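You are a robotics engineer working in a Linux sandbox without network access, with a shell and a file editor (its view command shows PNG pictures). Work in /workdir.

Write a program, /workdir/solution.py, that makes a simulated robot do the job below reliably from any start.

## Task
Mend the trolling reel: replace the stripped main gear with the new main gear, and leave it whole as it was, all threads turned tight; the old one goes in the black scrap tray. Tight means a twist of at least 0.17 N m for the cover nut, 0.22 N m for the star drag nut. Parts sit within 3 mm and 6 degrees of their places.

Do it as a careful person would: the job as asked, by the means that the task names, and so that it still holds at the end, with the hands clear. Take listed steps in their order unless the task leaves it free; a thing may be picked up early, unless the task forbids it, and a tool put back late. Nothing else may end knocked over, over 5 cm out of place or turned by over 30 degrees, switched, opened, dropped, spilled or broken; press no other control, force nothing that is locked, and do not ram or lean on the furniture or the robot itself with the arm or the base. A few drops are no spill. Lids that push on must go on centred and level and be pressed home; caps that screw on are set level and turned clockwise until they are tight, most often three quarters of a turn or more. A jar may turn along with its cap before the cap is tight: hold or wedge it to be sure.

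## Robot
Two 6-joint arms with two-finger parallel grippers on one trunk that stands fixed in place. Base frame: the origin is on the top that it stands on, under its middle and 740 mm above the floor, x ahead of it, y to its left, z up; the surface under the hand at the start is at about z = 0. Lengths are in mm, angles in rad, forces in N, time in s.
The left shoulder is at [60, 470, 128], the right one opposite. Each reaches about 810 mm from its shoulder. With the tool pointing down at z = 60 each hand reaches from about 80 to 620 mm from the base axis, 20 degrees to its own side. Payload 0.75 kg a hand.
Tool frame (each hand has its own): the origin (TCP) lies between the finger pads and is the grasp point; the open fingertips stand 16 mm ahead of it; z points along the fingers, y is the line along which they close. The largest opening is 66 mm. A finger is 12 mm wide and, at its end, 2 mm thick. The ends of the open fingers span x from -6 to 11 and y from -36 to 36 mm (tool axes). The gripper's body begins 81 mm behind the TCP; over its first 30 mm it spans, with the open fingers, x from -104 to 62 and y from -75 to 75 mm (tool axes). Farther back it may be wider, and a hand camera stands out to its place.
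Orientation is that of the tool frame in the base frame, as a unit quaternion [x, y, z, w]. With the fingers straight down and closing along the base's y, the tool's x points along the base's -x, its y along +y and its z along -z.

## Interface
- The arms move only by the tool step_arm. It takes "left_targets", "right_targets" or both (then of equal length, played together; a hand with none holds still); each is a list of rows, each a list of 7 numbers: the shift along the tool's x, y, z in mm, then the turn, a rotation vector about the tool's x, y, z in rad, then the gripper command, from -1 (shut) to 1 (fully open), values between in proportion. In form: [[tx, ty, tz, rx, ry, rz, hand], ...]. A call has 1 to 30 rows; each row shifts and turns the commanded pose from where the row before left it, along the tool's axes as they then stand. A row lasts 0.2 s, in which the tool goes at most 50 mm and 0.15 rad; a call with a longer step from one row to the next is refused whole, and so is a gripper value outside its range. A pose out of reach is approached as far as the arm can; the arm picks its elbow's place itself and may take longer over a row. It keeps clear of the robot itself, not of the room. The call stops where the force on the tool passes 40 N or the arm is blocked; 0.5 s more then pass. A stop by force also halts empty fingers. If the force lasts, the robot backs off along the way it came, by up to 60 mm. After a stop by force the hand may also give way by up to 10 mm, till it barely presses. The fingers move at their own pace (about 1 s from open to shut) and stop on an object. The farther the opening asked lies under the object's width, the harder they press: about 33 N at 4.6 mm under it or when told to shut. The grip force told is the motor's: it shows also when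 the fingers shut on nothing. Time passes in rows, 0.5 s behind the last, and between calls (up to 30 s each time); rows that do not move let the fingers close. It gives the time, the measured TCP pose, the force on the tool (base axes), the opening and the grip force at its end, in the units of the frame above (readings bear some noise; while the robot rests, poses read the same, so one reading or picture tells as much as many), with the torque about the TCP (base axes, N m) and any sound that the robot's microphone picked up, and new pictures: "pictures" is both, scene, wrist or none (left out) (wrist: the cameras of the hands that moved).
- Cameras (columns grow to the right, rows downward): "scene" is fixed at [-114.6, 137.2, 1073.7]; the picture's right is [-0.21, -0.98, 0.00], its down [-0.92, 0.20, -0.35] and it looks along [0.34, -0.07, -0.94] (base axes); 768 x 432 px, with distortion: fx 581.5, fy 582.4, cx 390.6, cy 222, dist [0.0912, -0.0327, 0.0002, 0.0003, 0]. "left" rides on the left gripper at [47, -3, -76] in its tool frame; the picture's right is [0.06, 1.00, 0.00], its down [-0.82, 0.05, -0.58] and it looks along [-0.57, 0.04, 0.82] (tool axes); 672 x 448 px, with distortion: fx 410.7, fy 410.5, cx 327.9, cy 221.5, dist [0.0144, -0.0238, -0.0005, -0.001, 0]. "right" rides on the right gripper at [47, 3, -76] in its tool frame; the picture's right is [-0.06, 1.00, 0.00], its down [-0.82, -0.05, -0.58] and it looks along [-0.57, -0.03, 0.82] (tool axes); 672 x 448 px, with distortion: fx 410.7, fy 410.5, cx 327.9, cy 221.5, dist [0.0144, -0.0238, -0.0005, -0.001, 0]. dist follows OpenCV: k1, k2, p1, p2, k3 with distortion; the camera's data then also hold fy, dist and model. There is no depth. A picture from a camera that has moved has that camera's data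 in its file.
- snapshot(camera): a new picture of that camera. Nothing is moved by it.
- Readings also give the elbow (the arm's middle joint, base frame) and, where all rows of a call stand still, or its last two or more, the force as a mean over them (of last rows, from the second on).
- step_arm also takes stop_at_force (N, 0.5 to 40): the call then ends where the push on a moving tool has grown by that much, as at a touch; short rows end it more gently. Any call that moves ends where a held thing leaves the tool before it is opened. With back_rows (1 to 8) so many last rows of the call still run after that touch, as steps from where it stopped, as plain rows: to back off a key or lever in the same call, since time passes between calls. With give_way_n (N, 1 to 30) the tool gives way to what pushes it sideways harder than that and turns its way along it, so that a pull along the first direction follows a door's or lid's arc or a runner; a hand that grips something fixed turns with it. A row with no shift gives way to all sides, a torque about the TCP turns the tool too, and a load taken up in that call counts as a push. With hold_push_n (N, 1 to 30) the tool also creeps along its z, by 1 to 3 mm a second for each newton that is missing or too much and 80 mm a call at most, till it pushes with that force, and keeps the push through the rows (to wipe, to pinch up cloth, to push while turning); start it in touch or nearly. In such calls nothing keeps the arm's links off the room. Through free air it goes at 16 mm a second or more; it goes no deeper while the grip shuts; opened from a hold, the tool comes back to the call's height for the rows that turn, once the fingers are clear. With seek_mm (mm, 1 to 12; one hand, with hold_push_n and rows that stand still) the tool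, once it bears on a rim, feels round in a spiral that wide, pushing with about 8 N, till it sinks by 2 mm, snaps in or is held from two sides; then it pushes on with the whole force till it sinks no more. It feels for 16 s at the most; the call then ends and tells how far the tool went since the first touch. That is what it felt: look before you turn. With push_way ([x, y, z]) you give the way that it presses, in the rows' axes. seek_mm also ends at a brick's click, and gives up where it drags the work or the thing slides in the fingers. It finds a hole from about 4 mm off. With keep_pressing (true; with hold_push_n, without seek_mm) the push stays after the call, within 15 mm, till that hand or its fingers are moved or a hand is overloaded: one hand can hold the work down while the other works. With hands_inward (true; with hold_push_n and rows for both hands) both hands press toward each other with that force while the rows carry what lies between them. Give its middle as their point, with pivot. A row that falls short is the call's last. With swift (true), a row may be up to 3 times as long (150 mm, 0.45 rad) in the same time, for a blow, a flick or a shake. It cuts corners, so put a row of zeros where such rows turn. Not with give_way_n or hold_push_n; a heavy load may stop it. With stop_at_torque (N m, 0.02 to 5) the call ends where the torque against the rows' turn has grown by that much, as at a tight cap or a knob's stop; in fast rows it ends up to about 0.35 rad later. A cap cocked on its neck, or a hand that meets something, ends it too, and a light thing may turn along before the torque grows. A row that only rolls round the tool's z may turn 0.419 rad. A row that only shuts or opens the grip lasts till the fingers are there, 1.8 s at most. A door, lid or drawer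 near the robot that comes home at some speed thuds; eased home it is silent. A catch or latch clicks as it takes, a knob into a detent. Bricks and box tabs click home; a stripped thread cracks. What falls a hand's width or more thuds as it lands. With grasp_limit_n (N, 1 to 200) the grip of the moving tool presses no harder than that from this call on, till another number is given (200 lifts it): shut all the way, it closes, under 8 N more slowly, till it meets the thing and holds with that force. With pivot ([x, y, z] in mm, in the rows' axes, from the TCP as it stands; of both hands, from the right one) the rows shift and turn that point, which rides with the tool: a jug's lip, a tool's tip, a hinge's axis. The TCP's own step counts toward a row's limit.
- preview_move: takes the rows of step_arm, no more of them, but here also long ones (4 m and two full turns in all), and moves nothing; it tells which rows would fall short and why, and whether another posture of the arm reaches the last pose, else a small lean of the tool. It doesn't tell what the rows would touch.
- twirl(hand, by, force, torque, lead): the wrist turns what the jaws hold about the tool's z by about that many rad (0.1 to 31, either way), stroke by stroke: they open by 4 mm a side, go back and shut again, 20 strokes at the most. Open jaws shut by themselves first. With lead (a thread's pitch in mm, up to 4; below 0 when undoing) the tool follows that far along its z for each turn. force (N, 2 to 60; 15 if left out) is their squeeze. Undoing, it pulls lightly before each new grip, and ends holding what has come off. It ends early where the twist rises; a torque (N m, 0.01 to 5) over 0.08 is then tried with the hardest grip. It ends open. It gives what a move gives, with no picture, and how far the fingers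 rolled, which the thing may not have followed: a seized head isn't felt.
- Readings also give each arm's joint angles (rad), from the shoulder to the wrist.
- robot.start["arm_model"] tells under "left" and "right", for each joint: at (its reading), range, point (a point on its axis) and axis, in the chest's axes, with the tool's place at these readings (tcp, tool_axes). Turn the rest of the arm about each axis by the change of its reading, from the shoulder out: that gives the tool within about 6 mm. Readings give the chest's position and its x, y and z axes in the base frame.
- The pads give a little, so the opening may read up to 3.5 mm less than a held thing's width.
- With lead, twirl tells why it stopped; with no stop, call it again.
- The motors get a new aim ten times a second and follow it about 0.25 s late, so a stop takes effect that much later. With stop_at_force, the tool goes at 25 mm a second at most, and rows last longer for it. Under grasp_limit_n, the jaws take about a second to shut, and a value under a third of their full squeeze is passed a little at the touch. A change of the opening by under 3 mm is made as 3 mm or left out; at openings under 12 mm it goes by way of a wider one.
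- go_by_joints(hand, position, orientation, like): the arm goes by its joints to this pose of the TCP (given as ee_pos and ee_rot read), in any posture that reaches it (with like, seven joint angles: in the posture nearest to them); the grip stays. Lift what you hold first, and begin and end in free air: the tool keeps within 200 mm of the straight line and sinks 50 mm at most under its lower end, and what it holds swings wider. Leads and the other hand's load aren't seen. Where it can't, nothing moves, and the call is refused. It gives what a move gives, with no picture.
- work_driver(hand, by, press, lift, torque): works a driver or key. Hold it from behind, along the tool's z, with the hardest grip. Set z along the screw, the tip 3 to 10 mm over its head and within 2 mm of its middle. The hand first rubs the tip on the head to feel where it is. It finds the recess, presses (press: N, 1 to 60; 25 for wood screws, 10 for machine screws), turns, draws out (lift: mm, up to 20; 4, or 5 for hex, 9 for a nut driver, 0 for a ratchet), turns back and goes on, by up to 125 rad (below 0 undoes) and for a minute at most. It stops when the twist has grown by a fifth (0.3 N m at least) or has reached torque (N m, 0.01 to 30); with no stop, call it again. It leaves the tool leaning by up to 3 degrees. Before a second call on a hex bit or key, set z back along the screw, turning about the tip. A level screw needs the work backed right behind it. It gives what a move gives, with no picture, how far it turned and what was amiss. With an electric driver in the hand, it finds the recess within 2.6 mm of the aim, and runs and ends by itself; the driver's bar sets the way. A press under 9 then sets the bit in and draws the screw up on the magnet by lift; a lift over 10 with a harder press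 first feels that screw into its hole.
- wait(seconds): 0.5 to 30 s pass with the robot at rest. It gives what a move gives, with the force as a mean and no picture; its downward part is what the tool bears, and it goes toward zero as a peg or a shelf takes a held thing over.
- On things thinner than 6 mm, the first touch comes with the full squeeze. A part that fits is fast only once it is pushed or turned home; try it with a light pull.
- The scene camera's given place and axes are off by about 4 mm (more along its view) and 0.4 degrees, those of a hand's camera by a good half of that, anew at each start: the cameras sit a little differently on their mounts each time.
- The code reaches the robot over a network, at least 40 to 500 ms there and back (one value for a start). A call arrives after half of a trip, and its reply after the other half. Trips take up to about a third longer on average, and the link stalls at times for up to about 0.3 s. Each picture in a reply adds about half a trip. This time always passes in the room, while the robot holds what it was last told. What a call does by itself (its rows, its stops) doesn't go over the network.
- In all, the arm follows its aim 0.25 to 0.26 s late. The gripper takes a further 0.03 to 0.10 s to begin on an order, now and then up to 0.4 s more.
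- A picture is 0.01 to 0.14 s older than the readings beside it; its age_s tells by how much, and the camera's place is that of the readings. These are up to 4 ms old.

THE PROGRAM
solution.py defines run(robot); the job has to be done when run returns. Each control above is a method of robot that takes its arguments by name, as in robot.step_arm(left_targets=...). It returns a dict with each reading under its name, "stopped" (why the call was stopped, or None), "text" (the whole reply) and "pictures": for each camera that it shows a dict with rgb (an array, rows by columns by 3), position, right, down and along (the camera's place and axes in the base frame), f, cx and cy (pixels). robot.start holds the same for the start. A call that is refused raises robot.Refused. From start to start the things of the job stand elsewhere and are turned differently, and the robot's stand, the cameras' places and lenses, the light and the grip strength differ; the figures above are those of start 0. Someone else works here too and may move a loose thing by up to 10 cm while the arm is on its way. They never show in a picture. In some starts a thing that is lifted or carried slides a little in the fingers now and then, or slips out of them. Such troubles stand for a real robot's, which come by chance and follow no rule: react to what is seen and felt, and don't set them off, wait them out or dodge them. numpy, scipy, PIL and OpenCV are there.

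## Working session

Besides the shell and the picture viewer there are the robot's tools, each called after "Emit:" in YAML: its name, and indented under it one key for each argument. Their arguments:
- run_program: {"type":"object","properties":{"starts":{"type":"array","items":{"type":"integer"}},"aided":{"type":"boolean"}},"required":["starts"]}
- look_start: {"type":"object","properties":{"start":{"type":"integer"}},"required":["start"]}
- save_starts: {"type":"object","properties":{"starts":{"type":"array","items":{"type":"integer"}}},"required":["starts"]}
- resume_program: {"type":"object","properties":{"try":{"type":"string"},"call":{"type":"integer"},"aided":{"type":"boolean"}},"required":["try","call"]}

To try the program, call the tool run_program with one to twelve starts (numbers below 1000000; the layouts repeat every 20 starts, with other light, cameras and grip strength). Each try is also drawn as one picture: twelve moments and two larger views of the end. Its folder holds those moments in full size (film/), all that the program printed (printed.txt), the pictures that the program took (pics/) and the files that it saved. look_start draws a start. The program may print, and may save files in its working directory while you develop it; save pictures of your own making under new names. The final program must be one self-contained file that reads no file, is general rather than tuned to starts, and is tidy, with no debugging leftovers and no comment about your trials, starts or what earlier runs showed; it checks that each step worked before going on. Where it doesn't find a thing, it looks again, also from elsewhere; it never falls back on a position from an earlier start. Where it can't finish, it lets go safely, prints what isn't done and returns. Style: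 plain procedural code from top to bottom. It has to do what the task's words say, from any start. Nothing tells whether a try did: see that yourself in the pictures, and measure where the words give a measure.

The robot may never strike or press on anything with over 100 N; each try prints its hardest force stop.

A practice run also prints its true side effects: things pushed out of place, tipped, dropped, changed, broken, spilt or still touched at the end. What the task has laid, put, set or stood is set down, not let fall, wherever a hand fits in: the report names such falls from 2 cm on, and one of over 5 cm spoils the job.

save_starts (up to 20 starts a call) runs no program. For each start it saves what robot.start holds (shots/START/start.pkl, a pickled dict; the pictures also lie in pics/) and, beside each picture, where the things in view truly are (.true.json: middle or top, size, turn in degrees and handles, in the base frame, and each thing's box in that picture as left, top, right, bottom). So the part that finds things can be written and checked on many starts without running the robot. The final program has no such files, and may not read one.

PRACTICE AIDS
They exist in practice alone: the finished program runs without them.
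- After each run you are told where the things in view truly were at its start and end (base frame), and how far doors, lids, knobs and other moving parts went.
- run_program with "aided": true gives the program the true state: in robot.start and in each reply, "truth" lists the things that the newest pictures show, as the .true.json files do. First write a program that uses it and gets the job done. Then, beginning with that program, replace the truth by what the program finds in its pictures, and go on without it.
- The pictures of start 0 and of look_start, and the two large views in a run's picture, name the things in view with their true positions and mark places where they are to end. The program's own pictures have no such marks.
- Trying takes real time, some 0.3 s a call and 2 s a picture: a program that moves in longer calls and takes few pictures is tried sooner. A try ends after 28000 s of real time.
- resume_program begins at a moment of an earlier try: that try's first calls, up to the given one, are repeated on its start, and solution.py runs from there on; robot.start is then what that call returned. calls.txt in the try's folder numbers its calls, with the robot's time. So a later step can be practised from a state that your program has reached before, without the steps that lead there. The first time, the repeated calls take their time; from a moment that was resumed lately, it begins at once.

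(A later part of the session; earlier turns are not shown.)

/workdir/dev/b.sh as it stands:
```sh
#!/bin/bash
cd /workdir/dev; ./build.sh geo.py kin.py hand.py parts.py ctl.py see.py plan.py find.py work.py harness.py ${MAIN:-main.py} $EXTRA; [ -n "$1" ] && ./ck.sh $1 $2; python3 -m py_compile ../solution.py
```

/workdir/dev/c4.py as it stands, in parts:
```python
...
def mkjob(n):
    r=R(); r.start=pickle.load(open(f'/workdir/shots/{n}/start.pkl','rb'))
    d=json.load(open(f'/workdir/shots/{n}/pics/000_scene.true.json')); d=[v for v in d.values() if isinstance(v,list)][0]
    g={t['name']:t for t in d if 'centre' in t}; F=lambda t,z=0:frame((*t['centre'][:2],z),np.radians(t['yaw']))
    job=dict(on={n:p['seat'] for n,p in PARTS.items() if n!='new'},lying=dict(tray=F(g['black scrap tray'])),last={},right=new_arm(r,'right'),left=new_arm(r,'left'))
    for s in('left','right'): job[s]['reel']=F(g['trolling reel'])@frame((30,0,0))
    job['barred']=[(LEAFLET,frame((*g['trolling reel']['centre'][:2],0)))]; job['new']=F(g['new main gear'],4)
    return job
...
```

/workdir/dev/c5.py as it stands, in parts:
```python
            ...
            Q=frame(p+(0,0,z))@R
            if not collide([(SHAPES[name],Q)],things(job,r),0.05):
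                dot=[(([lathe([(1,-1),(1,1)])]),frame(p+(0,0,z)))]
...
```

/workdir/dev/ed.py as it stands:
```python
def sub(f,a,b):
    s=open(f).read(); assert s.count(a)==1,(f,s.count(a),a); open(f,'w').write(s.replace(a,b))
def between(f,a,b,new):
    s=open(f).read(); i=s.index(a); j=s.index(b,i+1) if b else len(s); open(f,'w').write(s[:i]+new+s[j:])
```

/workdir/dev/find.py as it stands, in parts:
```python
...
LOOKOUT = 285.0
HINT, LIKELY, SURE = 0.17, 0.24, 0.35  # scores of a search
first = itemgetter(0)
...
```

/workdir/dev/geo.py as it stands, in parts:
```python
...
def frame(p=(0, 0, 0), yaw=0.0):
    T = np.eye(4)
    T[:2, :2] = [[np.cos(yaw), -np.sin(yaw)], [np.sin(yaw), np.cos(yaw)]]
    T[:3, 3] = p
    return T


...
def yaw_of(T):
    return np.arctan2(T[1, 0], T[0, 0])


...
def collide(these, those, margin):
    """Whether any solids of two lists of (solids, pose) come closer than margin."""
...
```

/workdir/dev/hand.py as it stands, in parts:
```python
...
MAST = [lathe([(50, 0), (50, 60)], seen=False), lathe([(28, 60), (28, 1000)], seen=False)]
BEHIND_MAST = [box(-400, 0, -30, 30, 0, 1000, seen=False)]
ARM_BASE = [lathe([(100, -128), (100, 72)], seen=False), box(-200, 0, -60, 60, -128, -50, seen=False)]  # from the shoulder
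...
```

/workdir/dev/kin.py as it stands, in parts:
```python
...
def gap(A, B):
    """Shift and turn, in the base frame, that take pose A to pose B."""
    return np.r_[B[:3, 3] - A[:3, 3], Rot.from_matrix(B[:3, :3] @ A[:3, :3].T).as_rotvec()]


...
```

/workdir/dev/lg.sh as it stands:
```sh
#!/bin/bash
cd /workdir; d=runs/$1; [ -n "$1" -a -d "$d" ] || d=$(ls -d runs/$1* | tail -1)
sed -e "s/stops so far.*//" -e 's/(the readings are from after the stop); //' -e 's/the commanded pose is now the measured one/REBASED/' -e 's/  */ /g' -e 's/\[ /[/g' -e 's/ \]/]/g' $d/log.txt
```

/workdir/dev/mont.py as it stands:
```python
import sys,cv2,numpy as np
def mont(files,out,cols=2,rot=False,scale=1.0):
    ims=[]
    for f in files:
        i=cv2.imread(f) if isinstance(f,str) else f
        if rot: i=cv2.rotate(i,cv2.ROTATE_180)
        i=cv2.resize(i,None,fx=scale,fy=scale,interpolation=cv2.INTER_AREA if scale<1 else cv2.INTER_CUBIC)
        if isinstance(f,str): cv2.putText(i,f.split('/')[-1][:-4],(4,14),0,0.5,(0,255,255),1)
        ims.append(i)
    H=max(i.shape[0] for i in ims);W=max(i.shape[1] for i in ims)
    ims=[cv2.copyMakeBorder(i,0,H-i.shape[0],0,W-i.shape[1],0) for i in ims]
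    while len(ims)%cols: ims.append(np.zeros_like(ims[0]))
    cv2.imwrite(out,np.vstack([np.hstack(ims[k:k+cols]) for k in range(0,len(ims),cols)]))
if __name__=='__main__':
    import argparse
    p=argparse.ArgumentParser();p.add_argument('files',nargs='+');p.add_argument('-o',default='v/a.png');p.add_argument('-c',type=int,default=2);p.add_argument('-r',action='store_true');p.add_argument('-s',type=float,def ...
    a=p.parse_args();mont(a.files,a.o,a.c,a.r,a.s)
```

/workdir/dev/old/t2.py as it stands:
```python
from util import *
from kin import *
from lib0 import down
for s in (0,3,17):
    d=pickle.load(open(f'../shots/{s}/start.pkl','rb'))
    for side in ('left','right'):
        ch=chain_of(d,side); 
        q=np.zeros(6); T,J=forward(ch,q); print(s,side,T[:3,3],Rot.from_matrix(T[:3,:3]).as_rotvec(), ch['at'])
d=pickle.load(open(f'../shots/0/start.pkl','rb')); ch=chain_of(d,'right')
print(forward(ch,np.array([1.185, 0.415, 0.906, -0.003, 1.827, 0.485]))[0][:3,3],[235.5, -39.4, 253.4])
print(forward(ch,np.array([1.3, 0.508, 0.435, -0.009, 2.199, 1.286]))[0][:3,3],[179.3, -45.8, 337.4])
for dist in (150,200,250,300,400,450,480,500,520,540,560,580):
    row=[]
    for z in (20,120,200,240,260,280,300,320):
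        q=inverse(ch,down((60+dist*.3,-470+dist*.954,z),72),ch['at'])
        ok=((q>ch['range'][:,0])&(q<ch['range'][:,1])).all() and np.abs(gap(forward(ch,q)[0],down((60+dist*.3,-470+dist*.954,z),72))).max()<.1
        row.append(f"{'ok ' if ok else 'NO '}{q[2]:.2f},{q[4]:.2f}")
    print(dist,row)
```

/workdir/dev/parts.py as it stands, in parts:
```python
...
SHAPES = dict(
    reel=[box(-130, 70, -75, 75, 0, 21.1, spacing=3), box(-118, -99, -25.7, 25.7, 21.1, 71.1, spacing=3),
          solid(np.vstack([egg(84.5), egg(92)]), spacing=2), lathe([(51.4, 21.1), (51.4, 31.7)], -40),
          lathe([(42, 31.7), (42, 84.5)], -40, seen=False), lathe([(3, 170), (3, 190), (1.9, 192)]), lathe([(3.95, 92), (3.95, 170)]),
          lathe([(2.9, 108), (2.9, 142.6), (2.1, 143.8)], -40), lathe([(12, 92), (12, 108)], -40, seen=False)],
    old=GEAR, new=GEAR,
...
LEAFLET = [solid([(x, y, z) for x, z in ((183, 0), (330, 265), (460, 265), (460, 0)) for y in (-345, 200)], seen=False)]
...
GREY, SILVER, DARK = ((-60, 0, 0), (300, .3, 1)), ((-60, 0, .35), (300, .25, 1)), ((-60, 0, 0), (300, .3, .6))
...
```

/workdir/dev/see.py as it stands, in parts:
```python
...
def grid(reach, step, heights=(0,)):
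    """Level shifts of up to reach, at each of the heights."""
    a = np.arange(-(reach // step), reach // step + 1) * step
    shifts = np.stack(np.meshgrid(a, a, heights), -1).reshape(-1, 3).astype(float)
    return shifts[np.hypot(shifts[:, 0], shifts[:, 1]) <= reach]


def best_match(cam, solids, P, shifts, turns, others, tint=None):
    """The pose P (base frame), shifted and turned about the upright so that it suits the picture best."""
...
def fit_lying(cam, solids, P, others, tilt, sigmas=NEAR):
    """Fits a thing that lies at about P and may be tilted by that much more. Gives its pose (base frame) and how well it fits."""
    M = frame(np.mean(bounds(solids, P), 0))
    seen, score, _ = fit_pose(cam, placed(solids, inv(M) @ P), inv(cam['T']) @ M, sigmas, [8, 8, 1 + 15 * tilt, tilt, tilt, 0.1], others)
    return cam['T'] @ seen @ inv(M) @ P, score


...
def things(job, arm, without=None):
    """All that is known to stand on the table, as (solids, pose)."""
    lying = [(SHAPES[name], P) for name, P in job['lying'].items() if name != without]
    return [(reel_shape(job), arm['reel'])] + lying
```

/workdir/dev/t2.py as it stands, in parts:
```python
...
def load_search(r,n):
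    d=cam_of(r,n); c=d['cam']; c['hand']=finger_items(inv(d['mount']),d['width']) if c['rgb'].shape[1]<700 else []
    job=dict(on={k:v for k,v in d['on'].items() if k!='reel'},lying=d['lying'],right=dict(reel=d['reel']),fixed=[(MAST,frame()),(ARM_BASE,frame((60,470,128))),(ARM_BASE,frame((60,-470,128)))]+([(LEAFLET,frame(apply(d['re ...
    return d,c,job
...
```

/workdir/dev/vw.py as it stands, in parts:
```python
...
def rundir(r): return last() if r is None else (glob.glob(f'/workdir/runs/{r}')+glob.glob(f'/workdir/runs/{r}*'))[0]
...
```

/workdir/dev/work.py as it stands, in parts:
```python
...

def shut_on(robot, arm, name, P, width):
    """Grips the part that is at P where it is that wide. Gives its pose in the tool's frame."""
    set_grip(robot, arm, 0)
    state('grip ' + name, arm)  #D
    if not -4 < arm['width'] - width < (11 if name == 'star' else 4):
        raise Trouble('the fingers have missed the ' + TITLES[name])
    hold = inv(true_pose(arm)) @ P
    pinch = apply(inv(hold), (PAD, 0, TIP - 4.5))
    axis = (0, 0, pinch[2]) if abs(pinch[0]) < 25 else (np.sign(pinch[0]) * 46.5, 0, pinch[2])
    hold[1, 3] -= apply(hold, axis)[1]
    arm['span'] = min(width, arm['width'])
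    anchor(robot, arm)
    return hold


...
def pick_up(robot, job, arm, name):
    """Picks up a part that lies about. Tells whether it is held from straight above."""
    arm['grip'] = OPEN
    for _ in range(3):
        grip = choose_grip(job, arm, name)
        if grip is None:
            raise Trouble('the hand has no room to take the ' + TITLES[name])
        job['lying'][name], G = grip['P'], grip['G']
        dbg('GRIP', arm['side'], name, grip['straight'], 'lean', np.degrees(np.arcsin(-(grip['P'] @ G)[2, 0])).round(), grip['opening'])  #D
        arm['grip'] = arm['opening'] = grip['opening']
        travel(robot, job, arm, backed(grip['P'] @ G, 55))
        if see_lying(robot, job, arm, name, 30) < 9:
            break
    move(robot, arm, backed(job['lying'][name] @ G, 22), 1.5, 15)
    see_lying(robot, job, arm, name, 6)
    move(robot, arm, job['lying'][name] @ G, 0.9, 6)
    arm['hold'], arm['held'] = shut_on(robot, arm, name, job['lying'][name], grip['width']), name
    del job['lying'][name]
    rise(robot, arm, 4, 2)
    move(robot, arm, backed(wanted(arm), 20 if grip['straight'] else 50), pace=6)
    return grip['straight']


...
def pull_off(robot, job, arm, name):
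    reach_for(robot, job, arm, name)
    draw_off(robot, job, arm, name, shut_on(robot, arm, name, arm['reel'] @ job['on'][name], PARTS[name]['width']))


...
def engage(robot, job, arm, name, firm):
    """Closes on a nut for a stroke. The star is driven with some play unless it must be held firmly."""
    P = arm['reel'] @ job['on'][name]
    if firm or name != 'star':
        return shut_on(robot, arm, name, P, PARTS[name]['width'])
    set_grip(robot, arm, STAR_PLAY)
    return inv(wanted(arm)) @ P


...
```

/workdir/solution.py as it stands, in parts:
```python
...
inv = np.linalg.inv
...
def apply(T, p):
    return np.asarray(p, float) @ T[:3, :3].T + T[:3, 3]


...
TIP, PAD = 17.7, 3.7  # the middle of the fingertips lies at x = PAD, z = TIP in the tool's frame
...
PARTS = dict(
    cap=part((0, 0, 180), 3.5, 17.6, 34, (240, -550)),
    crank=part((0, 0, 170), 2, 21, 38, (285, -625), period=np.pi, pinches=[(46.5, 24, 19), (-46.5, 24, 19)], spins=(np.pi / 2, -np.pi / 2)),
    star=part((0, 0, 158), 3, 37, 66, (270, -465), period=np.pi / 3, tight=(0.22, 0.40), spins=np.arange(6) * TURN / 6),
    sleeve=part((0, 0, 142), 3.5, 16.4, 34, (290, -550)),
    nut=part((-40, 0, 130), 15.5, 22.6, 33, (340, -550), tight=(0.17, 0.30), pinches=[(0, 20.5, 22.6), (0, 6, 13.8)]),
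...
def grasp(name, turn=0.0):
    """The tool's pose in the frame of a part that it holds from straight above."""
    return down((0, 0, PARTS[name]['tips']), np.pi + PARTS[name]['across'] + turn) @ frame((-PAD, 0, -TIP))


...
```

```bash
cd /workdir/dev; export OMP_NUM_THREADS=1; python3 - <<'E'
from ed import *
sub('c4.py',"job['barred']=[(LEAFLET,frame((*g['trolling reel']['centre'][:2],0)))];","job['barred']=[(BEHIND_MAST,frame())]; job['fixed']=[(MAST,frame()),(ARM_BASE,frame(job['left']['shoulder'])),(ARM_BASE,frame(job['right']['shoulder'])),(LEAFLET,frame((*g['trolling reel']['centre'][:2],0)))];")
sub('c5.py',"if not collide([(SHAPES[name],Q)],things(job,r),0.05):","if not collide([(SHAPES[name],Q)],things(job,r)+job['fixed'],0.05):")
E
(timeout 560 python3 c4.py > /tmp/c4.txt 2>&1 &) ; timeout 560 python3 c5.py 1 120 2>&1 | tail -30; cat /tmp/c4.txt
```

```text
6 old 180 reel [ 27. -62.  39.] [ 98. -20.  39.] nogrip 3s
7 nut 90 reel [-122.  -96.   12.] [58. 71. 12.] nogrip 2s
11 nut 75 reel [-19.  95.   8.] [286.   4.   8.] nogrip 2s
8 star 0 reel [-57. 127.   0.] [320. -54.   0.] nogrip 1s
0 star 0 reel [-2. 75. 21.] [296.   6.  21.] noplace l28 10s
4 nut 180 reel [-38. -74.  46.] [124.  38.  46.] nogrip 6s
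16 nut 90 reel [-94.  85.  33.] [274.  70.  33.] noplace l-13 2s
12 star 0 way [155. -49.   4.] [ 177. -252.    4.] nogrip 1s
[('park', 'ok', 0, 17), ('park', 'ok', 1, 7), ('park', 'ok', 2, 16), ('reel', 'nogrip', 0, 5), ('reel', 'noplace', 0, 2), ('reel', 'ok', 0, 9), ('reel', 'ok', 1, 16), ('reel', 'ok', 2, 11), ('reel', 'ok', 3, 1), ('way', 'nogrip', 0, 1), ('way', 'ok', 0, 11), ('way', 'ok', 1, 10), ('way', 'ok', 2, 14)]
0 (True, 0.0) ('hand', [145.0, 14.0], -2.8) ('new', True, 0.8) ('cover', True, 0.1) 1s
1 ('drum', [0.0, 0.0], -1.6) (True, 0.0) ('hand', [130.0, 94.0], -1.8) ('new', True, 0.3) ('drum', True, 1.6) ('cover', True, 0.1) 1s
2 ('drum', [0.0, 0.0], -1.6) (True, 0.0) ('hand', [130.0, 43.0], -1.5) ('new', True, 0.3) ('drum', True, -1.6) ('cover', True, 0.1) 1s
3 (True, 0.0) ('hand', [130.0, -41.0], -1.7) ('new', True, 0.3) ('cover', True, 0.1) 1s
4 (True, 0.0) ('hand', [130.0, -25.0], -1.7) ('new', True, 0.3) ('cover', True, 0.1) 1s
5 ('drum', [0.0, -15.0], -1.6) (True, 0.0) ('hand', [130.0, 65.0], -1.5) ('new', True, 0.3) ('drum', True, -1.6) ('cover', True, 0.1) 1s
6 (True, 0.0) ('hand', [130.0, -22.0], -1.7) ('new', True, 0.3) ('cover', True, 0.1) 1s
7 (True, 0.0) ('hand', [130.0, -7.0], -1.5) ('new', True, 0.5) ('cover', True, 0.1) 1s
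8 ('drum', [0.0, -15.0], -1.6) (True, 0.0) ('hand', [130.0, 63.0], -1.5) ('new', True, 0.5) ('drum', True, -1.6) ('cover', True, 0.1) 1s
9 (True, 0.0) ('hand', [130.0, -36.0], -1.5) ('new', True, 0.3) ('cover', True, 0.1) 1s
10 ('drum', [0.0, 0.0], -1.8) (True, 0.0) ('hand', [130.0, 54.0], -2.5) ('new', True, 0.3) ('drum', True, 1.6) ('cover', True, 0.1) 1s
11 (True, 0.0) ('hand', [130.0, -29.0], -1.7) ('new', True, 0.3) ('cover', True, 0.1) 1s
12 ('drum', [0.0, -15.0], -1.6) (True, 0.0) ('hand', [130.0, 61.0], -1.5) ('new', True, 0.3) ('drum', True, -1.6) ('cover', True, 0.1) 1s
13 (True, 0.0) ('hand', [130.0, -6.0], -1.5) ('new', True, 0.3) ('cover', True, 0.1) 1s
14 ('drum', [0.0, 0.0], -0.4) (True, 0.0) ('hand', [130.0, 53.0], -1.4) ('new', True, 0.5) ('cover', True, 0.1) 1s
15 (True, 0.0) ('hand', [130.0, -12.0], -1.8) ('new', True, 0.3) ('cover', True, 0.1) 1s
16 (True, 0.0) ('hand', [130.0, 9.0], -1.4) ('new', True, 0.5) ('cover', True, 0.1) 1s
17 (True, 0.0) ('hand', [130.0, -27.0], -1.6) ('new', True, 0.5) ('cover', True, 0.1) 1s
18 ('drum', [0.0, -30.0], -1.4) (True, 0.0) ('hand', [130.0, 68.0], -1.5) ('new', True, 0.3) ('cover', True, 0.1) 1s
19 (True, 0.0) ('hand', [130.0, 13.0], -1.3) ('new', True, 0.3) ('cover', True, 0.1) 1s
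```

```bash
cd /workdir/dev; export OMP_NUM_THREADS=1; python3 - <<'E'
from ed import *
sub('work.py','''def shut_on(robot, arm, name, P, width):
    """Grips the part that is at P where it is that wide. Gives its pose in the tool's frame."""
''','''def shut_on(robot, arm, name, P, G, width):
    """Closes the grip G on the part that is at P, where it is that wide. Gives its pose in the tool's frame."""
''')
sub('work.py','''    pinch = apply(inv(hold), (PAD, 0, TIP - 4.5))
    axis = (0, 0, pinch[2]) if abs(pinch[0]) < 25 else (np.sign(pinch[0]) * 46.5, 0, pinch[2])
    hold[1, 3] -= apply(hold, axis)[1]
''','''    hold[1, 3] -= apply(hold @ G, (PAD, 0, TIP - 4.5))[1]  # the fingers have centred it
''')
sub('work.py',"shut_on(robot, arm, name, job['lying'][name], grip['width'])","shut_on(robot, arm, name, job['lying'][name], G, grip['width'])")
sub('work.py',"shut_on(robot, arm, name, arm['reel'] @ job['on'][name], PARTS[name]['width'])","shut_on(robot, arm, name, arm['reel'] @ job['on'][name], grasp(name), PARTS[name]['width'])")
sub('work.py',"shut_on(robot, arm, name, P, PARTS[name]['width'])","shut_on(robot, arm, name, P, grasp(name), PARTS[name]['width'])")
sub('find.py',"HINT, LIKELY, SURE = 0.17,","HINT, LIKELY, SURE = 0.12,")
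E
./b.sh; grep -c . ../solution.py
```

```text
1400
```

Emit:
run_program:
  starts: [101,102,104,106,111,112,113,114]
  aided: true

```text
start 101: the program ran to its end; ended at 1598 s after 1114 calls; force stops 0; side effects: none; picture: runs/033_start101/film.png
truly, at the start (base frame, mm): trolling reel middle [209.0, -94.0, 96.0], turned -120.0 degrees; new main gear middle [248.0, 166.0, 13.0], turned -109.0 degrees; side cover middle [208.0, -96.0, 117.0], turned -120.0 degrees; reel crank middle [194.0, -120.0, 187.0], turned -120.0 degrees; cover nut middle [214.0, -85.0, 142.0], turned -120.0 degrees; star drag nut middle [194.0, -120.0, 164.0], turned -120.0 degrees; crank cap middle [194.0, -120.0, 189.0], turned -120.0 degrees; black scrap tray top [221.0, -331.0, 4.0], turned -94.0 degrees; black scrap tray middle [221.0, -331.0, 15.0], turned -94.0 degrees; gear change leaflet middle [556.0, -193.0, 133.0], turned -90.0 degrees; white spares tray middle [248.0, 166.0, 8.0], turned -109.0 degrees
truly, at the end (base frame, mm): trolling reel middle [208.0, -97.0, 96.0], turned -120.0 degrees; new main gear middle [193.0, -122.0, 105.0], turned -173.0 degrees; side cover middle [208.0, -97.0, 117.0], turned -121.0 degrees; reel crank middle [193.0, -122.0, 187.0], turned -120.0 degrees; cover nut middle [213.0, -88.0, 143.0], turned -178.0 degrees; star drag nut middle [193.0, -122.0, 164.0], turned -162.0 degrees; crank cap middle [193.0, -122.0, 189.0], turned -121.0 degrees; stripped main gear middle [221.0, -332.0, 13.0], turned -138.0 degrees; black scrap tray top [222.0, -331.0, 4.0], turned -94.0 degrees; black scrap tray middle [222.0, -331.0, 15.0], turned -94.0 degrees; white spares tray middle [248.0, 166.0, 8.0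], turned -109.0 degrees; gear change leaflet middle [556.0, -193.0, 133.0], turned -90.0 degrees; decoy motor middle [580.0, 290.0, 27.0], turned 102.0 degrees
The reel is mended.

start 102: the program ran to its end; ended at 1604 s after 1065 calls; force stops 0; side effects: none; picture: runs/033_start102/film.png
truly, at the start (base frame, mm): trolling reel middle [167.0, -43.0, 96.0], turned -95.0 degrees; new main gear middle [213.0, 195.0, 13.0], turned -81.0 degrees; side cover middle [167.0, -45.0, 117.0], turned -95.0 degrees; reel crank middle [164.0, -72.0, 187.0], turned -95.0 degrees; cover nut middle [168.0, -33.0, 142.0], turned -95.0 degrees; star drag nut middle [164.0, -72.0, 164.0], turned -95.0 degrees; crank cap middle [164.0, -72.0, 189.0], turned -95.0 degrees; black scrap tray top [172.0, -273.0, 4.0], turned -89.0 degrees; black scrap tray middle [172.0, -273.0, 15.0], turned -89.0 degrees; gear change leaflet middle [514.0, -99.0, 133.0], turned -96.0 degrees; decoy motor middle [530.0, 340.0, 27.0], turned 102.0 degrees; white spares tray middle [213.0, 195.0, 8.0], turned -81.0 degrees
truly, at the end (base frame, mm): trolling reel middle [166.0, -44.0, 96.0], turned -96.0 degrees; new main gear middle [163.0, -74.0, 105.0], turned -101.0 degrees; side cover middle [167.0, -46.0, 117.0], turned -96.0 degrees; reel crank middle [164.0, -74.0, 187.0], turned -95.0 degrees; cover nut middle [167.0, -34.0, 143.0], turned -154.0 degrees; star drag nut middle [163.0, -74.0, 164.0], turned 10.0 degrees; crank cap middle [163.0, -74.0, 189.0], turned -99.0 degrees; stripped main gear middle [171.0, -274.0, 13.0], turned -120.0 degrees; black scrap tray top [172.0, -273.0, 4.0], turned -89.0 degrees; black scrap tray middle [172.0, -273.0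, 15.0], turned -89.0 degrees; decoy motor middle [530.0, 340.0, 27.0], turned 102.0 degrees; white spares tray middle [213.0, 195.0, 8.0], turned -81.0 degrees
The reel is mended.

start 104: the program ran to its end; ended at 2521 s after 1540 calls; force stops 0; side effects: none; picture: runs/033_start104/film.png
truly, at the start (base frame, mm): trolling reel middle [197.0, 25.0, 96.0], turned -94.0 degrees; new main gear middle [186.0, 311.0, 13.0], turned -106.0 degrees; side cover middle [197.0, 23.0, 117.0], turned -94.0 degrees; reel crank middle [195.0, -5.0, 187.0], turned -94.0 degrees; cover nut middle [198.0, 35.0, 142.0], turned -94.0 degrees; star drag nut middle [195.0, -5.0, 164.0], turned -94.0 degrees; crank cap middle [195.0, -5.0, 189.0], turned -94.0 degrees; black scrap tray top [176.0, -176.0, 4.0], turned -85.0 degrees; gear change leaflet middle [521.0, -45.0, 133.0], turned -94.0 degrees; black scrap tray middle [176.0, -176.0, 15.0], turned -85.0 degrees; white spares tray middle [186.0, 311.0, 8.0], turned -106.0 degrees
truly, at the end (base frame, mm): trolling reel middle [196.0, 23.0, 96.0], turned -94.0 degrees; new main gear middle [194.0, -7.0, 105.0], turned -138.0 degrees; side cover middle [196.0, 21.0, 117.0], turned -94.0 degrees; reel crank middle [193.0, -7.0, 187.0], turned -94.0 degrees; cover nut middle [197.0, 32.0, 143.0], turned -128.0 degrees; star drag nut middle [194.0, -7.0, 164.0], turned 12.0 degrees; crank cap middle [194.0, -7.0, 189.0], turned -95.0 degrees; stripped main gear middle [181.0, -175.0, 13.0], turned -115.0 degrees; black scrap tray top [176.0, -176.0, 4.0], turned -85.0 degrees; white spares tray middle [186.0, 311.0, 8.0], turned -106.0 degrees; decoy motor middle [530.0, 440.0, 27.0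], turned 102.0 degrees; black scrap tray middle [176.0, -176.0, 15.0], turned -85.0 degrees
Mishap: the scrap tray is not where it was.
Mishap: the cover nut is not seen on the reel.
The reel is mended.

start 106: the program ran to its end; ended at 2066 s after 1343 calls; force stops 0; side effects: none; picture: runs/033_start106/film.png
truly, at the start (base frame, mm): trolling reel middle [171.0, 22.0, 96.0], turned -102.0 degrees; new main gear middle [145.0, 278.0, 13.0], turned -69.0 degrees; side cover middle [171.0, 20.0, 117.0], turned -102.0 degrees; reel crank middle [165.0, -8.0, 187.0], turned -102.0 degrees; cover nut middle [173.0, 31.0, 142.0], turned -102.0 degrees; star drag nut middle [165.0, -8.0, 164.0], turned -102.0 degrees; crank cap middle [165.0, -8.0, 189.0], turned -102.0 degrees; black scrap tray top [167.0, -231.0, 4.0], turned -93.0 degrees; gear change leaflet middle [447.0, -93.0, 133.0], turned -95.0 degrees; black scrap tray middle [167.0, -231.0, 15.0], turned -93.0 degrees; white spares tray middle [145.0, 278.0, 8.0], turned -69.0 degrees
truly, at the end (base frame, mm): trolling reel middle [170.0, 20.0, 96.0], turned -102.0 degrees; new main gear middle [164.0, -9.0, 105.0], turned -104.0 degrees; side cover middle [171.0, 19.0, 117.0], turned -102.0 degrees; reel crank middle [164.0, -9.0, 187.0], turned -102.0 degrees; cover nut middle [173.0, 30.0, 143.0], turned 121.0 degrees; star drag nut middle [164.0, -9.0, 164.0], turned -55.0 degrees; crank cap middle [164.0, -9.0, 189.0], turned -104.0 degrees; stripped main gear middle [167.0, -230.0, 13.0], turned -105.0 degrees; black scrap tray top [167.0, -231.0, 4.0], turned -93.0 degrees; decoy motor middle [480.0, 390.0, 27.0], turned 102.0 degrees; white spares tray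 middle [145.0, 278.0, 8.0], turned -69.0 degrees; black scrap tray middle [167.0, -231.0, 15.0], turned -93.0 degrees
Mishap: the scrap tray is not where it was.
Mishap: the scrap tray is not where it was.
Mishap: the scrap tray is not where it was.
Mishap: the scrap tray is not where it was.
The reel is mended.

start 111: the program ran to its end; ended at 1828 s after 1192 calls; force stops 0; side effects: none; picture: runs/033_start111/film.png
truly, at the start (base frame, mm): trolling reel middle [194.0, 29.0, 96.0], turned -99.0 degrees; new main gear middle [206.0, 263.0, 13.0], turned -106.0 degrees; side cover middle [194.0, 27.0, 117.0], turned -99.0 degrees; spacer sleeve middle [189.0, -1.0, 150.0], turned -99.0 degrees; reel crank middle [189.0, -1.0, 187.0], turned -99.0 degrees; cover nut middle [196.0, 39.0, 142.0], turned -99.0 degrees; star drag nut middle [189.0, -1.0, 164.0], turned -99.0 degrees; crank cap middle [189.0, -1.0, 189.0], turned -99.0 degrees; black scrap tray top [191.0, -177.0, 4.0], turned -95.0 degrees; black scrap tray middle [191.0, -177.0, 15.0], turned -95.0 degrees; gear change leaflet middle [502.0, -42.0, 133.0], turned -91.0 degrees; white spares tray middle [206.0, 263.0, 8.0], turned -106.0 degrees
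truly, at the end (base frame, mm): trolling reel middle [194.0, 27.0, 96.0], turned -99.0 degrees; new main gear middle [190.0, -3.0, 105.0], turned -140.0 degrees; side cover middle [195.0, 25.0, 117.0], turned -100.0 degrees; spacer sleeve middle [190.0, -3.0, 150.0], turned -98.0 degrees; reel crank middle [189.0, -3.0, 187.0], turned -99.0 degrees; cover nut middle [195.0, 37.0, 143.0], turned 102.0 degrees; star drag nut middle [189.0, -2.0, 164.0], turned 85.0 degrees; crank cap middle [189.0, -2.0, 189.0], turned -99.0 degrees; stripped main gear middle [192.0, -171.0, 13.0], turned -111.0 degrees; black scrap tray top [192.0, -177.0, 4.0], turned -95.0 degrees; decoy motor middle [530.0, 440.0, 27.0], turned 102.0 degrees; white spares tray middle [207.0, 263.0, 8.0], turned -106.0 degrees; black scrap tray middle [192.0, -177.0, 15.0], turned -95.0 degrees
Mishap: the scrap tray is not where it was.
The reel is mended.

start 112: the program ran to its end; ended at 1746 s after 1118 calls; force stops 1, the hardest at 40 N; side effects: none; picture: runs/033_start112/film.png
truly, at the start (base frame, mm): trolling reel middle [187.0, -61.0, 96.0], turned -78.0 degrees; new main gear middle [208.0, 190.0, 13.0], turned -56.0 degrees; side cover middle [187.0, -63.0, 117.0], turned -78.0 degrees; reel crank middle [193.0, -91.0, 187.0], turned -78.0 degrees; cover nut middle [185.0, -52.0, 142.0], turned -78.0 degrees; star drag nut middle [193.0, -91.0, 164.0], turned -78.0 degrees; crank cap middle [193.0, -91.0, 189.0], turned -78.0 degrees; black scrap tray top [177.0, -283.0, 4.0], turned -92.0 degrees; black scrap tray middle [177.0, -283.0, 15.0], turned -92.0 degrees; decoy motor middle [530.0, 340.0, 27.0], turned 102.0 degrees; white spares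 tray middle [208.0, 190.0, 8.0], turned -56.0 degrees; gear change leaflet middle [511.0, -102.0, 133.0], turned -95.0 degrees
truly, at the end (base frame, mm): trolling reel middle [187.0, -61.0, 96.0], turned -79.0 degrees; new main gear middle [192.0, -91.0, 105.0], turned -57.0 degrees; side cover middle [187.0, -62.0, 117.0], turned -79.0 degrees; reel crank middle [193.0, -91.0, 187.0], turned -79.0 degrees; cover nut middle [185.0, -52.0, 143.0], turned -128.0 degrees; star drag nut middle [192.0, -91.0, 164.0], turned 18.0 degrees; crank cap middle [192.0, -91.0, 189.0], turned -80.0 degrees; stripped main gear middle [178.0, -283.0, 13.0], turned -122.0 degrees; black scrap tray top [177.0, -282.0, 4.0], turned -92.0 degrees; black scrap tray middle [177.0, -282.0, 15.0], turned -92.0 degrees; decoy motor middle [530.0, 340.0, 27.0], turned 102.0 degrees; white spares tray middle [208.0, 190.0, 8.0], turned -56.0 degrees
The reel is mended.

start 113: the program ran to its end; ended at 1803 s after 1171 calls; force stops 0; side effects: none; picture: runs/033_start113/film.png
truly, at the start (base frame, mm): trolling reel middle [157.0, 6.0, 96.0], turned -91.0 degrees; new main gear middle [172.0, 286.0, 13.0], turned -85.0 degrees; side cover middle [157.0, 4.0, 117.0], turned -91.0 degrees; reel crank middle [156.0, -24.0, 187.0], turned -91.0 degrees; cover nut middle [157.0, 16.0, 142.0], turned -91.0 degrees; star drag nut middle [156.0, -24.0, 164.0], turned -91.0 degrees; crank cap middle [156.0, -24.0, 189.0], turned -91.0 degrees; black scrap tray top [150.0, -231.0, 4.0], turned -88.0 degrees; gear change leaflet middle [464.0, -34.0, 133.0], turned -85.0 degrees; black scrap tray middle [150.0, -231.0, 15.0], turned -88.0 degrees; white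 spares tray middle [172.0, 286.0, 8.0], turned -85.0 degrees
truly, at the end (base frame, mm): trolling reel middle [157.0, 7.0, 96.0], turned -91.0 degrees; new main gear middle [157.0, -23.0, 105.0], turned -112.0 degrees; side cover middle [158.0, 6.0, 117.0], turned -91.0 degrees; reel crank middle [157.0, -23.0, 187.0], turned -91.0 degrees; cover nut middle [157.0, 17.0, 143.0], turned 130.0 degrees; star drag nut middle [157.0, -23.0, 164.0], turned -94.0 degrees; crank cap middle [157.0, -23.0, 189.0], turned -92.0 degrees; stripped main gear middle [151.0, -234.0, 13.0], turned -112.0 degrees; black scrap tray top [150.0, -231.0, 4.0], turned -88.0 degrees; decoy motor middle [480.0, 390.0, 27.0], turned 102.0 degrees; white spares tray middle [172.0, 286.0, 8.0], turned -85.0 degrees; black scrap tray middle [150.0, -231.0, 15.0], turned -88.0 degrees
Mishap: the new gear is not where it was.
The reel is mended.

start 114: the program ran to its end; ended at 2143 s after 1196 calls; force stops 0; side effects: none; picture: runs/033_start114/film.png
truly, at the start (base frame, mm): trolling reel middle [227.0, -53.0, 96.0], turned -83.0 degrees; new main gear middle [255.0, 216.0, 13.0], turned -105.0 degrees; side cover middle [228.0, -55.0, 117.0], turned -83.0 degrees; reel crank middle [231.0, -83.0, 187.0], turned -83.0 degrees; cover nut middle [226.0, -43.0, 142.0], turned -83.0 degrees; star drag nut middle [231.0, -83.0, 164.0], turned -83.0 degrees; crank cap middle [231.0, -83.0, 189.0], turned -83.0 degrees; black scrap tray top [223.0, -284.0, 4.0], turned -88.0 degrees; black scrap tray middle [223.0, -284.0, 15.0], turned -88.0 degrees; white spares tray middle [255.0, 216.0, 8.0], turned -105.0 degrees; gear change leaflet middle [565.0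, -97.0, 133.0], turned -91.0 degrees; decoy motor middle [580.0, 340.0, 27.0], turned 102.0 degrees
truly, at the end (base frame, mm): trolling reel middle [227.0, -53.0, 96.0], turned -83.0 degrees; new main gear middle [230.0, -83.0, 105.0], turned -130.0 degrees; side cover middle [228.0, -56.0, 117.0], turned -83.0 degrees; reel crank middle [231.0, -82.0, 187.0], turned -83.0 degrees; cover nut middle [226.0, -43.0, 143.0], turned -165.0 degrees; star drag nut middle [231.0, -83.0, 164.0], turned 82.0 degrees; crank cap middle [231.0, -83.0, 189.0], turned -80.0 degrees; stripped main gear middle [228.0, -284.0, 13.0], turned -136.0 degrees; black scrap tray top [223.0, -284.0, 4.0], turned -88.0 degrees; black scrap tray middle [223.0, -284.0, 15.0], turned -88.0 degrees; white spares tray middle [256.0, 218.0, 8.0], turned -105.0 degrees; decoy motor middle [580.0, 340.0, 27.0], turned 102.0 degrees
Mishap: the new gear is not where it was.
Mishap: the new gear has slipped from the fingers.
The reel is mended.
```

```bash
cd /workdir/dev; for s in 104 106 111; do echo == $s; ./lg.sh 033_start$s | grep -E "tray|TROUBLE" | sed -e 's/; cpu.*//' | cut -c1-170 | head -24; done
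```

```text
== 104
[15] search tray 0.52 [173. -177. 0.] 0; 0.52 [173. -177. 0.] 0; 0.30 [167. -172. 0.] 0
[17] search tray 0.42 [171. -176. -1.] 0; 0.42 [171. -176. -1.] 0; 0.22 [174. -176. 0.] 0
[17] LOCATED tray [170.83 -176.38 -1.15] [-0. -0. 1.] truth ([176.0, -176.0, 15.0], -85.0, 0)
[466] level tray 0.57 0.6 [7.39 1.98]
[466] part tray 0.57 [-2.4 18.69 1.16 0. 0. -0.26] [168.44 -157.68 0.01]
[466] TROUBLE the scrap tray is not where it was [172.7 -174.91 88.06]
[500] search tray 0.49 [171. -177. -4.] 0; 0.29 [156. -179. 2.] 0; 0.25 [175. -178. 1.] 0
[502] search tray 0.44 [171. -177. -2.] 0; 0.42 [171. -177. -2.] 0; 0.22 [173. -195. -1.] 0
[502] LOCATED tray [170.5 -176.55 -1.95] [-0. -0. 1.] truth ([176.0, -176.0, 15.0], -85.0, 0)
[516] level tray 0.77 0.78 [1.77 -3.22]
[516] part tray 0.77 [7.36 2.99 -1.98 0. 0. -3.04] [177.86 -173.56 -3.94]
[532] level tray 0.82 0.85 [-4. 0.55]
[532] part tray 0.82 [-5.27 -1.66 2.4 0. 0. 3.36] [172.59 -175.22 -1.53]
[927] TROUBLE the cover nut is not seen on the reel [191.9 34.6 227.07]
== 106
[15] search tray 0.49 [159. -227. -0.] 0; 0.48 [158. -226. 0.] 0; 0.47 [159. -226. -0.] 0
[17] search tray 0.34 [166. -233. -2.] 0; 0.33 [166. -234. -2.] 0; 0.32 [166. -233. -2.] 0
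[19] search tray 0.43 [167. -232. -2.] 0; 0.43 [167. -232. -2.] 0; 0.42 [167. -232. -2.] 0
[19] LOCATED tray [166.67 -232.28 -1.7] [-0. 0. 1.] truth ([167.0, -231.0, 15.0], -93.0, 0)
[483] level tray 0.56 0.56 [-0.67 -0.54]
[483] part tray 0.56 [0.21 12.99 -0.2 0. 0. -0.72] [166.88 -219.29 -1.9]
[483] TROUBLE the scrap tray is not where it was [166.98 -229.14 84.65]
[520] search tray 0.52 [166. -235. -3.] 0; 0.52 [166. -235. -3.] 0; 0.52 [166. -235. -3.] 0
[522] search tray 0.43 [165. -235. -3.] 0; 0.43 [165. -235. -3.] 0; 0.43 [165. -235. -3.] 0
[522] LOCATED tray [164.77 -234.99 -2.91] [-0. -0. 1.] truth ([167.0, -231.0, 15.0], -93.0, 0)
[536] level tray 0.52 0.51 [0.47 0.81]
[536] part tray 0.52 [2.29 17.6 0.06 0. 0. -0.02] [167.07 -217.38 -2.85]
[536] TROUBLE the scrap tray is not where it was [163.4 -234.42 83.48]
[571] search tray 0.53 [166. -235. -3.] 0; 0.53 [166. -235. -3.] 0; 0.53 [166. -235. -3.] 0
[573] search tray 0.33 [165. -235. -3.] 0; 0.33 [165. -235. -3.] 0; 0.33 [165. -235. -2.] 0
[575] search tray 0.42 [166. -234. -2.] 0; 0.42 [166. -234. -2.] 0; 0.42 [166. -234. -2.] 0
[575] LOCATED tray [165.61 -234.1 -1.81] [-0. 0. 1.] truth ([167.0, -231.0, 15.0], -93.0, 0)
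[589] level tray 0.54 0.54 [1.09 0.94]
[589] part tray 0.54 [1.35 16.24 -0.49 0. 0. -0.17] [166.96 -217.87 -2.3]
[589] TROUBLE the scrap tray is not where it was [165.13 -232.14 84.92]
[622] search tray 0.53 [166. -235. -3.] 0; 0.53 [166. -235. -3.] 0; 0.53 [166. -235. -3.] 0
[624] search tray 0.42 [165. -235. -3.] 0; 0.42 [165. -235. -3.] 0; 0.42 [165. -235. -3.] 0
[624] LOCATED tray [164.76 -235.15 -2.67] [-0. -0. 1.] truth ([167.0, -231.0, 15.0], -93.0, 0)
[639] level tray 0.52 0.5 [1.09 1.2]
== 111
[15] search tray 0.50 [196. -168. 0.] 0; 0.50 [196. -168. 0.] 0; 0.29 [181. -166. -1.] 0
[17] search tray 0.40 [204. -176. -0.] 0; 0.40 [204. -176. -0.] 0; 0.40 [204. -176. -0.] 0
[17] LOCATED tray [204.02 -176.07 -0.35] [-0. -0. 1.] truth ([191.0, -177.0, 15.0], -95.0, 0)
[474] level tray 0.6 0.56 [2.13 1.66]
[474] part tray 0.6 [0.28 21.69 1.64 0. 0. -2.2] [204.3 -154.38 1.3]
[474] TROUBLE the scrap tray is not where it was [204.77 -173.62 90.72]
[507] search tray 0.49 [204. -180. -4.] 0; 0.47 [204. -180. -3.] 0; 0.16 [196. -187. 1.] 0
[509] search tray 0.43 [203. -179. -2.] 0; 0.43 [203. -179. -2.] 0; 0.26 [201. -192. -4.] 0
[509] LOCATED tray [202.92 -179.09 -2.16] [-0. -0. 1.] truth ([191.0, -177.0, 15.0], -95.0, 0)
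[522] level tray 0.65 0.69 [7.04 2.34]
[522] part tray 0.65 [0.17 11.02 1.68 0. 0. -0.53] [203.09 -168.07 -0.48]
[540] level tray 0.86 0.84 [-3.54 3.33]
[540] part tray 0.86 [-2.21 -10.06 1.51 0. 0. 0.65] [200.88 -178.14 1.03]
```

```bash
cd /workdir/dev; for s in 101 102 112 113 114; do echo == $s; ./lg.sh 033_start$s | grep -E "part tray|TROUBLE|STOP .*force|TIGHT" | sed -e 's/; cpu.*//' | cut -c1-200 | head -12; done
```

```text
== 101
[478] part tray 0.83 [-0.54 3.29 1.22 0. 0. 0.95] [220.66 -326.15 -1.35]
[494] part tray 0.84 [0.72 0.75 0.7 0. 0. 0.1] [221.37 -325.4 -0.65]
[873] TIGHT nut [0.3] 6.04
[1025] TIGHT star [0.51] 6.47
== 102
[445] part tray 0.85 [0.39 1.98 1.43 0. 0. -0.42] [171.83 -271.26 0.29]
[460] part tray 0.83 [-0.51 -0.51 0.39 0. 0. 0.61] [171.33 -271.78 0.68]
[836] TIGHT nut [0.3] 5.96
[977] TIGHT star [0.45] 6.05
== 112
[481] part tray 0.86 [2.46 1.56 1.56 0. 0. -1.14] [175.59 -280.24 0.47]
[497] part tray 0.86 [0.34 0.17 0.18 0. 0. -0.09] [175.93 -280.07 0.65]
[859] TIGHT nut [0.3] 5.96
[1021] TIGHT star [0.02 0.45] 6.25
== 113
[466] part tray 0.87 [1.09 1.07 0.72 0. 0. -0.67] [149.36 -232.84 -1.11]
[481] part tray 0.87 [0.04 -0.1 0.77 0. 0. -0.42] [149.4 -232.94 -0.35]
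[570] TROUBLE the new gear is not where it was [287.08 -2.68 50.21]
[921] TIGHT nut [0.32] 5.86
[1083] TIGHT star [0.46] 6.34
== 114
[476] part tray 0.75 [7.18 2.28 0.68 0. 0. -0.45] [229.2 -283.85 -1.92]
[492] part tray 0.71 [-1.54 0.77 0.14 0. 0. -0.9] [227.65 -283.07 -1.78]
[512] TROUBLE the new gear is not where it was [297.82 -470.8 297.51]
[544] TROUBLE the new gear has slipped from the fingers [299.67 -470.42 297.54]
[942] TIGHT nut [0.3] 6.07
[1098] TIGHT star [0.45] 6.06
```

```bash
cd /workdir/dev; cat vw.py | head -40; python3 vw.py 033_start106:483 033_start104:466 033_start111:474 033_start102:445 -c 2 -s 0.9 -o
```

```text
import sys,pickle,glob,argparse
from util import *
from see import *
from mont import mont
def last(): return sorted(glob.glob('/workdir/runs/*'))[-1]
def rundir(r): return last() if r is None else (glob.glob(f'/workdir/runs/{r}')+glob.glob(f'/workdir/runs/{r}*'))[0]
def cam_of(r,n):
    d=pickle.load(open(f'{rundir(r)}/cam_{int(n):03d}.pkl','rb'))
    if 'png' in d['cam']: d['cam']['rgb']=cv2.imdecode(d['cam']['png'],1)
    return d
if __name__=='__main__':
    p=argparse.ArgumentParser();p.add_argument('n',nargs='*');p.add_argument('-r');p.add_argument('-c',type=int,default=2);p.add_argument('-s',type=float,default=1);p.add_argument('-o',action='store_true');p.add_argument('-k',type=int,nargs=4);p.add_argument('-g',type=float,default=1)
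    a=p.parse_args(); ims=[]
    for n in a.n or [f.split('_')[-1][:-4] for f in sorted(glob.glob(rundir(a.r)+'/cam_*.pkl'))]:
        r,n=n.split(':') if ':' in n else (a.r,n)
        d=cam_of(r,n); c=d['cam']; items=[]
        if a.o:
            items=[(SHAPES[k],T) for k,T in c.get('show',())]
            if d['reel'] is not None: items+=[(SHAPES[k],inv(c['T'])@d['reel']@T) for k,T in d['on'].items()]
        H,W=c['rgb'].shape[:2]
        crop=None if a.k is None else (W-a.k[2],H-a.k[3],W-a.k[0],H-a.k[1])
        im=overlay(c,items,a.s,others=finger_items(inv(d['mount']),d['width']) if W<700 else (),crop=crop,gamma=a.g)
        im=np.ascontiguousarray(im); cv2.putText(im,f"{n} {d['tag']}",(4,14),0,0.5,(0,255,255),1); ims.append(im)
    mont(ims,'/workdir/v/a.png',a.c)
```

View /workdir/v/a.png

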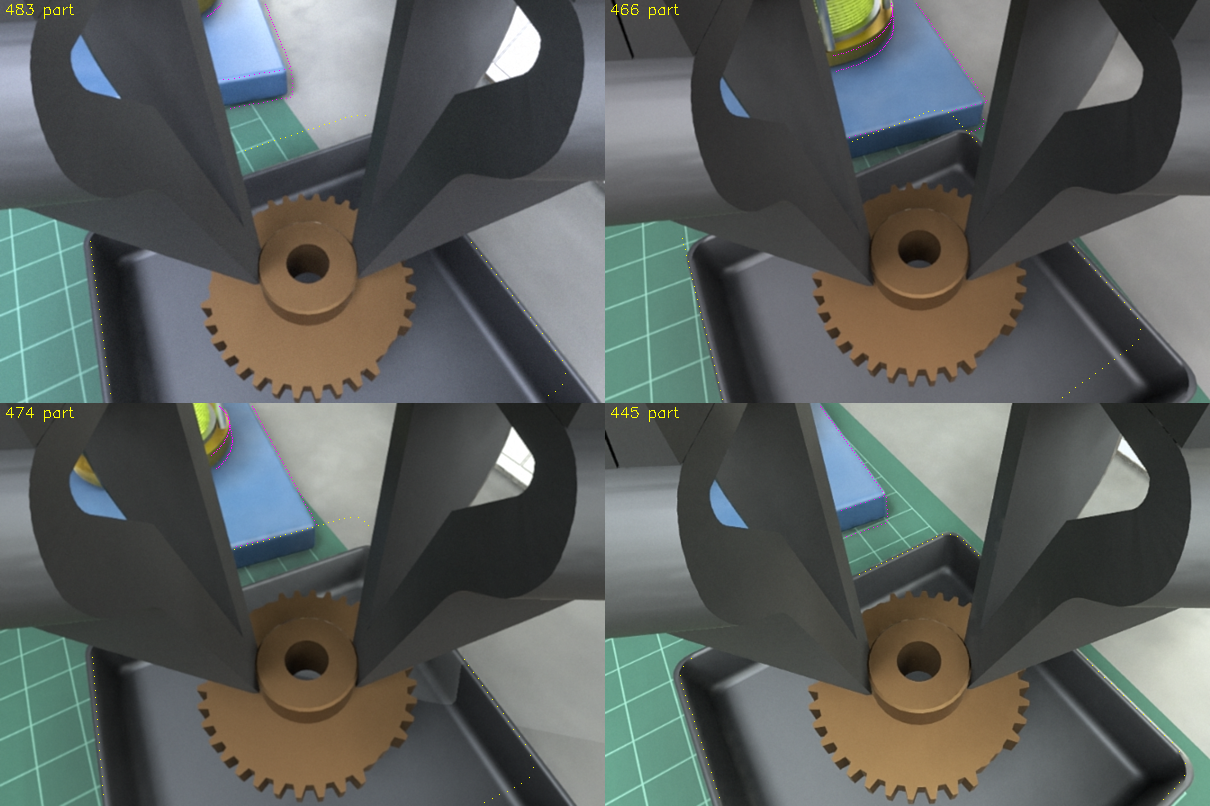

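```bash
cd /workdir/dev; export OMP_NUM_THREADS=1; cat > t6.py <<'E'
from t2 import *
import re,subprocess
for s in (101,102,104,106,111,112,113,114):
    r=f'033_start{s}'; log=open(rundir(r)+'/log.txt').read(); P=None
    for l in log.split('\n'):
        m=re.match(r'\[(\d+)\] part tray (\S+) \[(.*?)\] \[(.*?)\]',l)
        if not m: continue
        d,c,job=load_search(r,int(m[1])); g=np.array(m[3].split(),float)
        Q=c['T']@c['show'][0][1]; P=frame(Q[:3,3]-g[:3],yaw_of(Q)-g[5]/57)
        if d['held']: c['hand']=c['hand']+[(SHAPES[d['held']],inv(d['mount'])@d['hold'])]
        others=c['hand']+[(sh,inv(c['T'])@T) for sh,T in things(job,job['right'])]
        out=[]
        for guess in (P,best_match(c,SHAPES['tray'],P,grid(20,1.5),(-.1,0,.1),c['hand'],DARK),best_match(c,SHAPES['tray'],P,grid(20,1.5),(-.1,-.05,0,.05,.1),others,None)):
            R,sc=fit_lying(c,SHAPES['tray'],guess,others,0.005); out.append('%.2f %s'%(sc,(gap(P,R)*(1,1,1,57,57,57))[[0,1,2,5]].round(0)))
        print(s,m[1],d['held'],*out,sep=' | ')
E
python3 t6.py
```

```text
101 | 478 | old | 0.84 [-1.  3.  1.  1.] | 0.83 [-1.  3.  1.  1.] | 0.82 [-1.  3.  1.  1.]
101 | 494 | None | 0.83 [ 0.  0.  1. -0.] | 0.84 [1. 1. 1. 0.] | 0.84 [1. 1. 1. 0.]
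102 | 445 | old | 0.82 [-0.  2.  2. -0.] | 0.85 [ 0.  2.  1. -0.] | 0.83 [-0.  2.  2. -0.]
102 | 460 | None | 0.83 [-1. -1.  0.  1.] | 0.83 [-1. -1.  0.  1.] | 0.83 [-1. -1.  0.  1.]
104 | 466 | old | 0.84 [-0. -2.  1.  1.] | 0.57 [-2. 19.  1. -0.] | 0.82 [ 0. -1.  1.  1.]
104 | 516 | old | 0.84 [ 1. -1.  2.  1.] | 0.77 [ 7.  3. -2. -3.] | 0.82 [ 2.  0.  1. -0.]
104 | 532 | None | 0.71 [ 1.  1.  0. -1.] | 0.82 [-5. -2.  2.  3.] | 0.68 [-2. -1. -0.  2.]
106 | 483 | old | 0.83 [-1. -4. -1. -0.] | 0.57 [ 0. 13. -0. -1.] | 0.84 [-1. -4. -1. -0.]
106 | 536 | old | 0.85 [2. 1. 0. 0.] | 0.53 [ 2. 18.  0. -0.] | 0.85 [2. 1. 0. 0.]
106 | 589 | old | 0.84 [ 1. -1. -0.  0.] | 0.54 [ 1. 16. -1. -0.] | 0.85 [ 1. -1. -0.  0.]
106 | 639 | old | 0.84 [1. 1. 0. 1.] | 0.52 [ 2. 18. -0.  1.] | 0.84 [1. 1. 0. 1.]
106 | 690 | old | 0.84 [2. 0. 0. 0.] | 0.50 [ 2. 17.  0.  0.] | 0.84 [2. 0. 0. 0.]
106 | 706 | None | 0.84 [ 0. -0.  1. -0.] | 0.84 [ 0.  0.  1. -0.] | 0.84 [ 0.  0.  1. -0.]
111 | 474 | old | 0.86 [-2. -2.  0. -0.] | 0.60 [ 0. 22.  2. -2.] | 0.84 [-2. -2.  1. -1.]
111 | 522 | old | 0.84 [-1.  3.  1.  0.] | 0.65 [ 0. 11.  2. -1.] | 0.85 [-1.  3.  1.  0.]
111 | 540 | None | 0.65 [-1.  0.  1. -1.] | 0.56 [-0. 14.  1. -0.] | 0.85 [ -2. -10.   2.   1.]
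112 | 481 | old | 0.83 [ 2.  1.  2. -1.] | 0.86 [ 2.  2.  2. -1.] | 0.86 [ 2.  2.  2. -1.]
112 | 497 | None | 0.85 [ 0.  0.  0. -0.] | 0.85 [ 0.  0.  0. -0.] | 0.85 [ 0.  0.  0. -0.]
113 | 466 | old | 0.87 [ 1.  1.  1. -1.] | 0.87 [ 1.  1.  1. -1.] | 0.87 [ 1.  1.  1. -1.]
113 | 481 | None | 0.87 [ 0. -0.  1. -0.] | 0.87 [ 0. -0.  1. -0.] | 0.87 [ 0. -0.  1. -0.]
114 | 476 | old | 0.85 [-0.  1.  3.  0.] | 0.75 [ 7.  2.  1. -0.] | 0.84 [1. 2. 2. 0.]
114 | 492 | None | 0.75 [-0.  1. -0. -1.] | 0.71 [-2.  1.  0. -1.] | 0.71 [-2.  1.  0. -1.]
```

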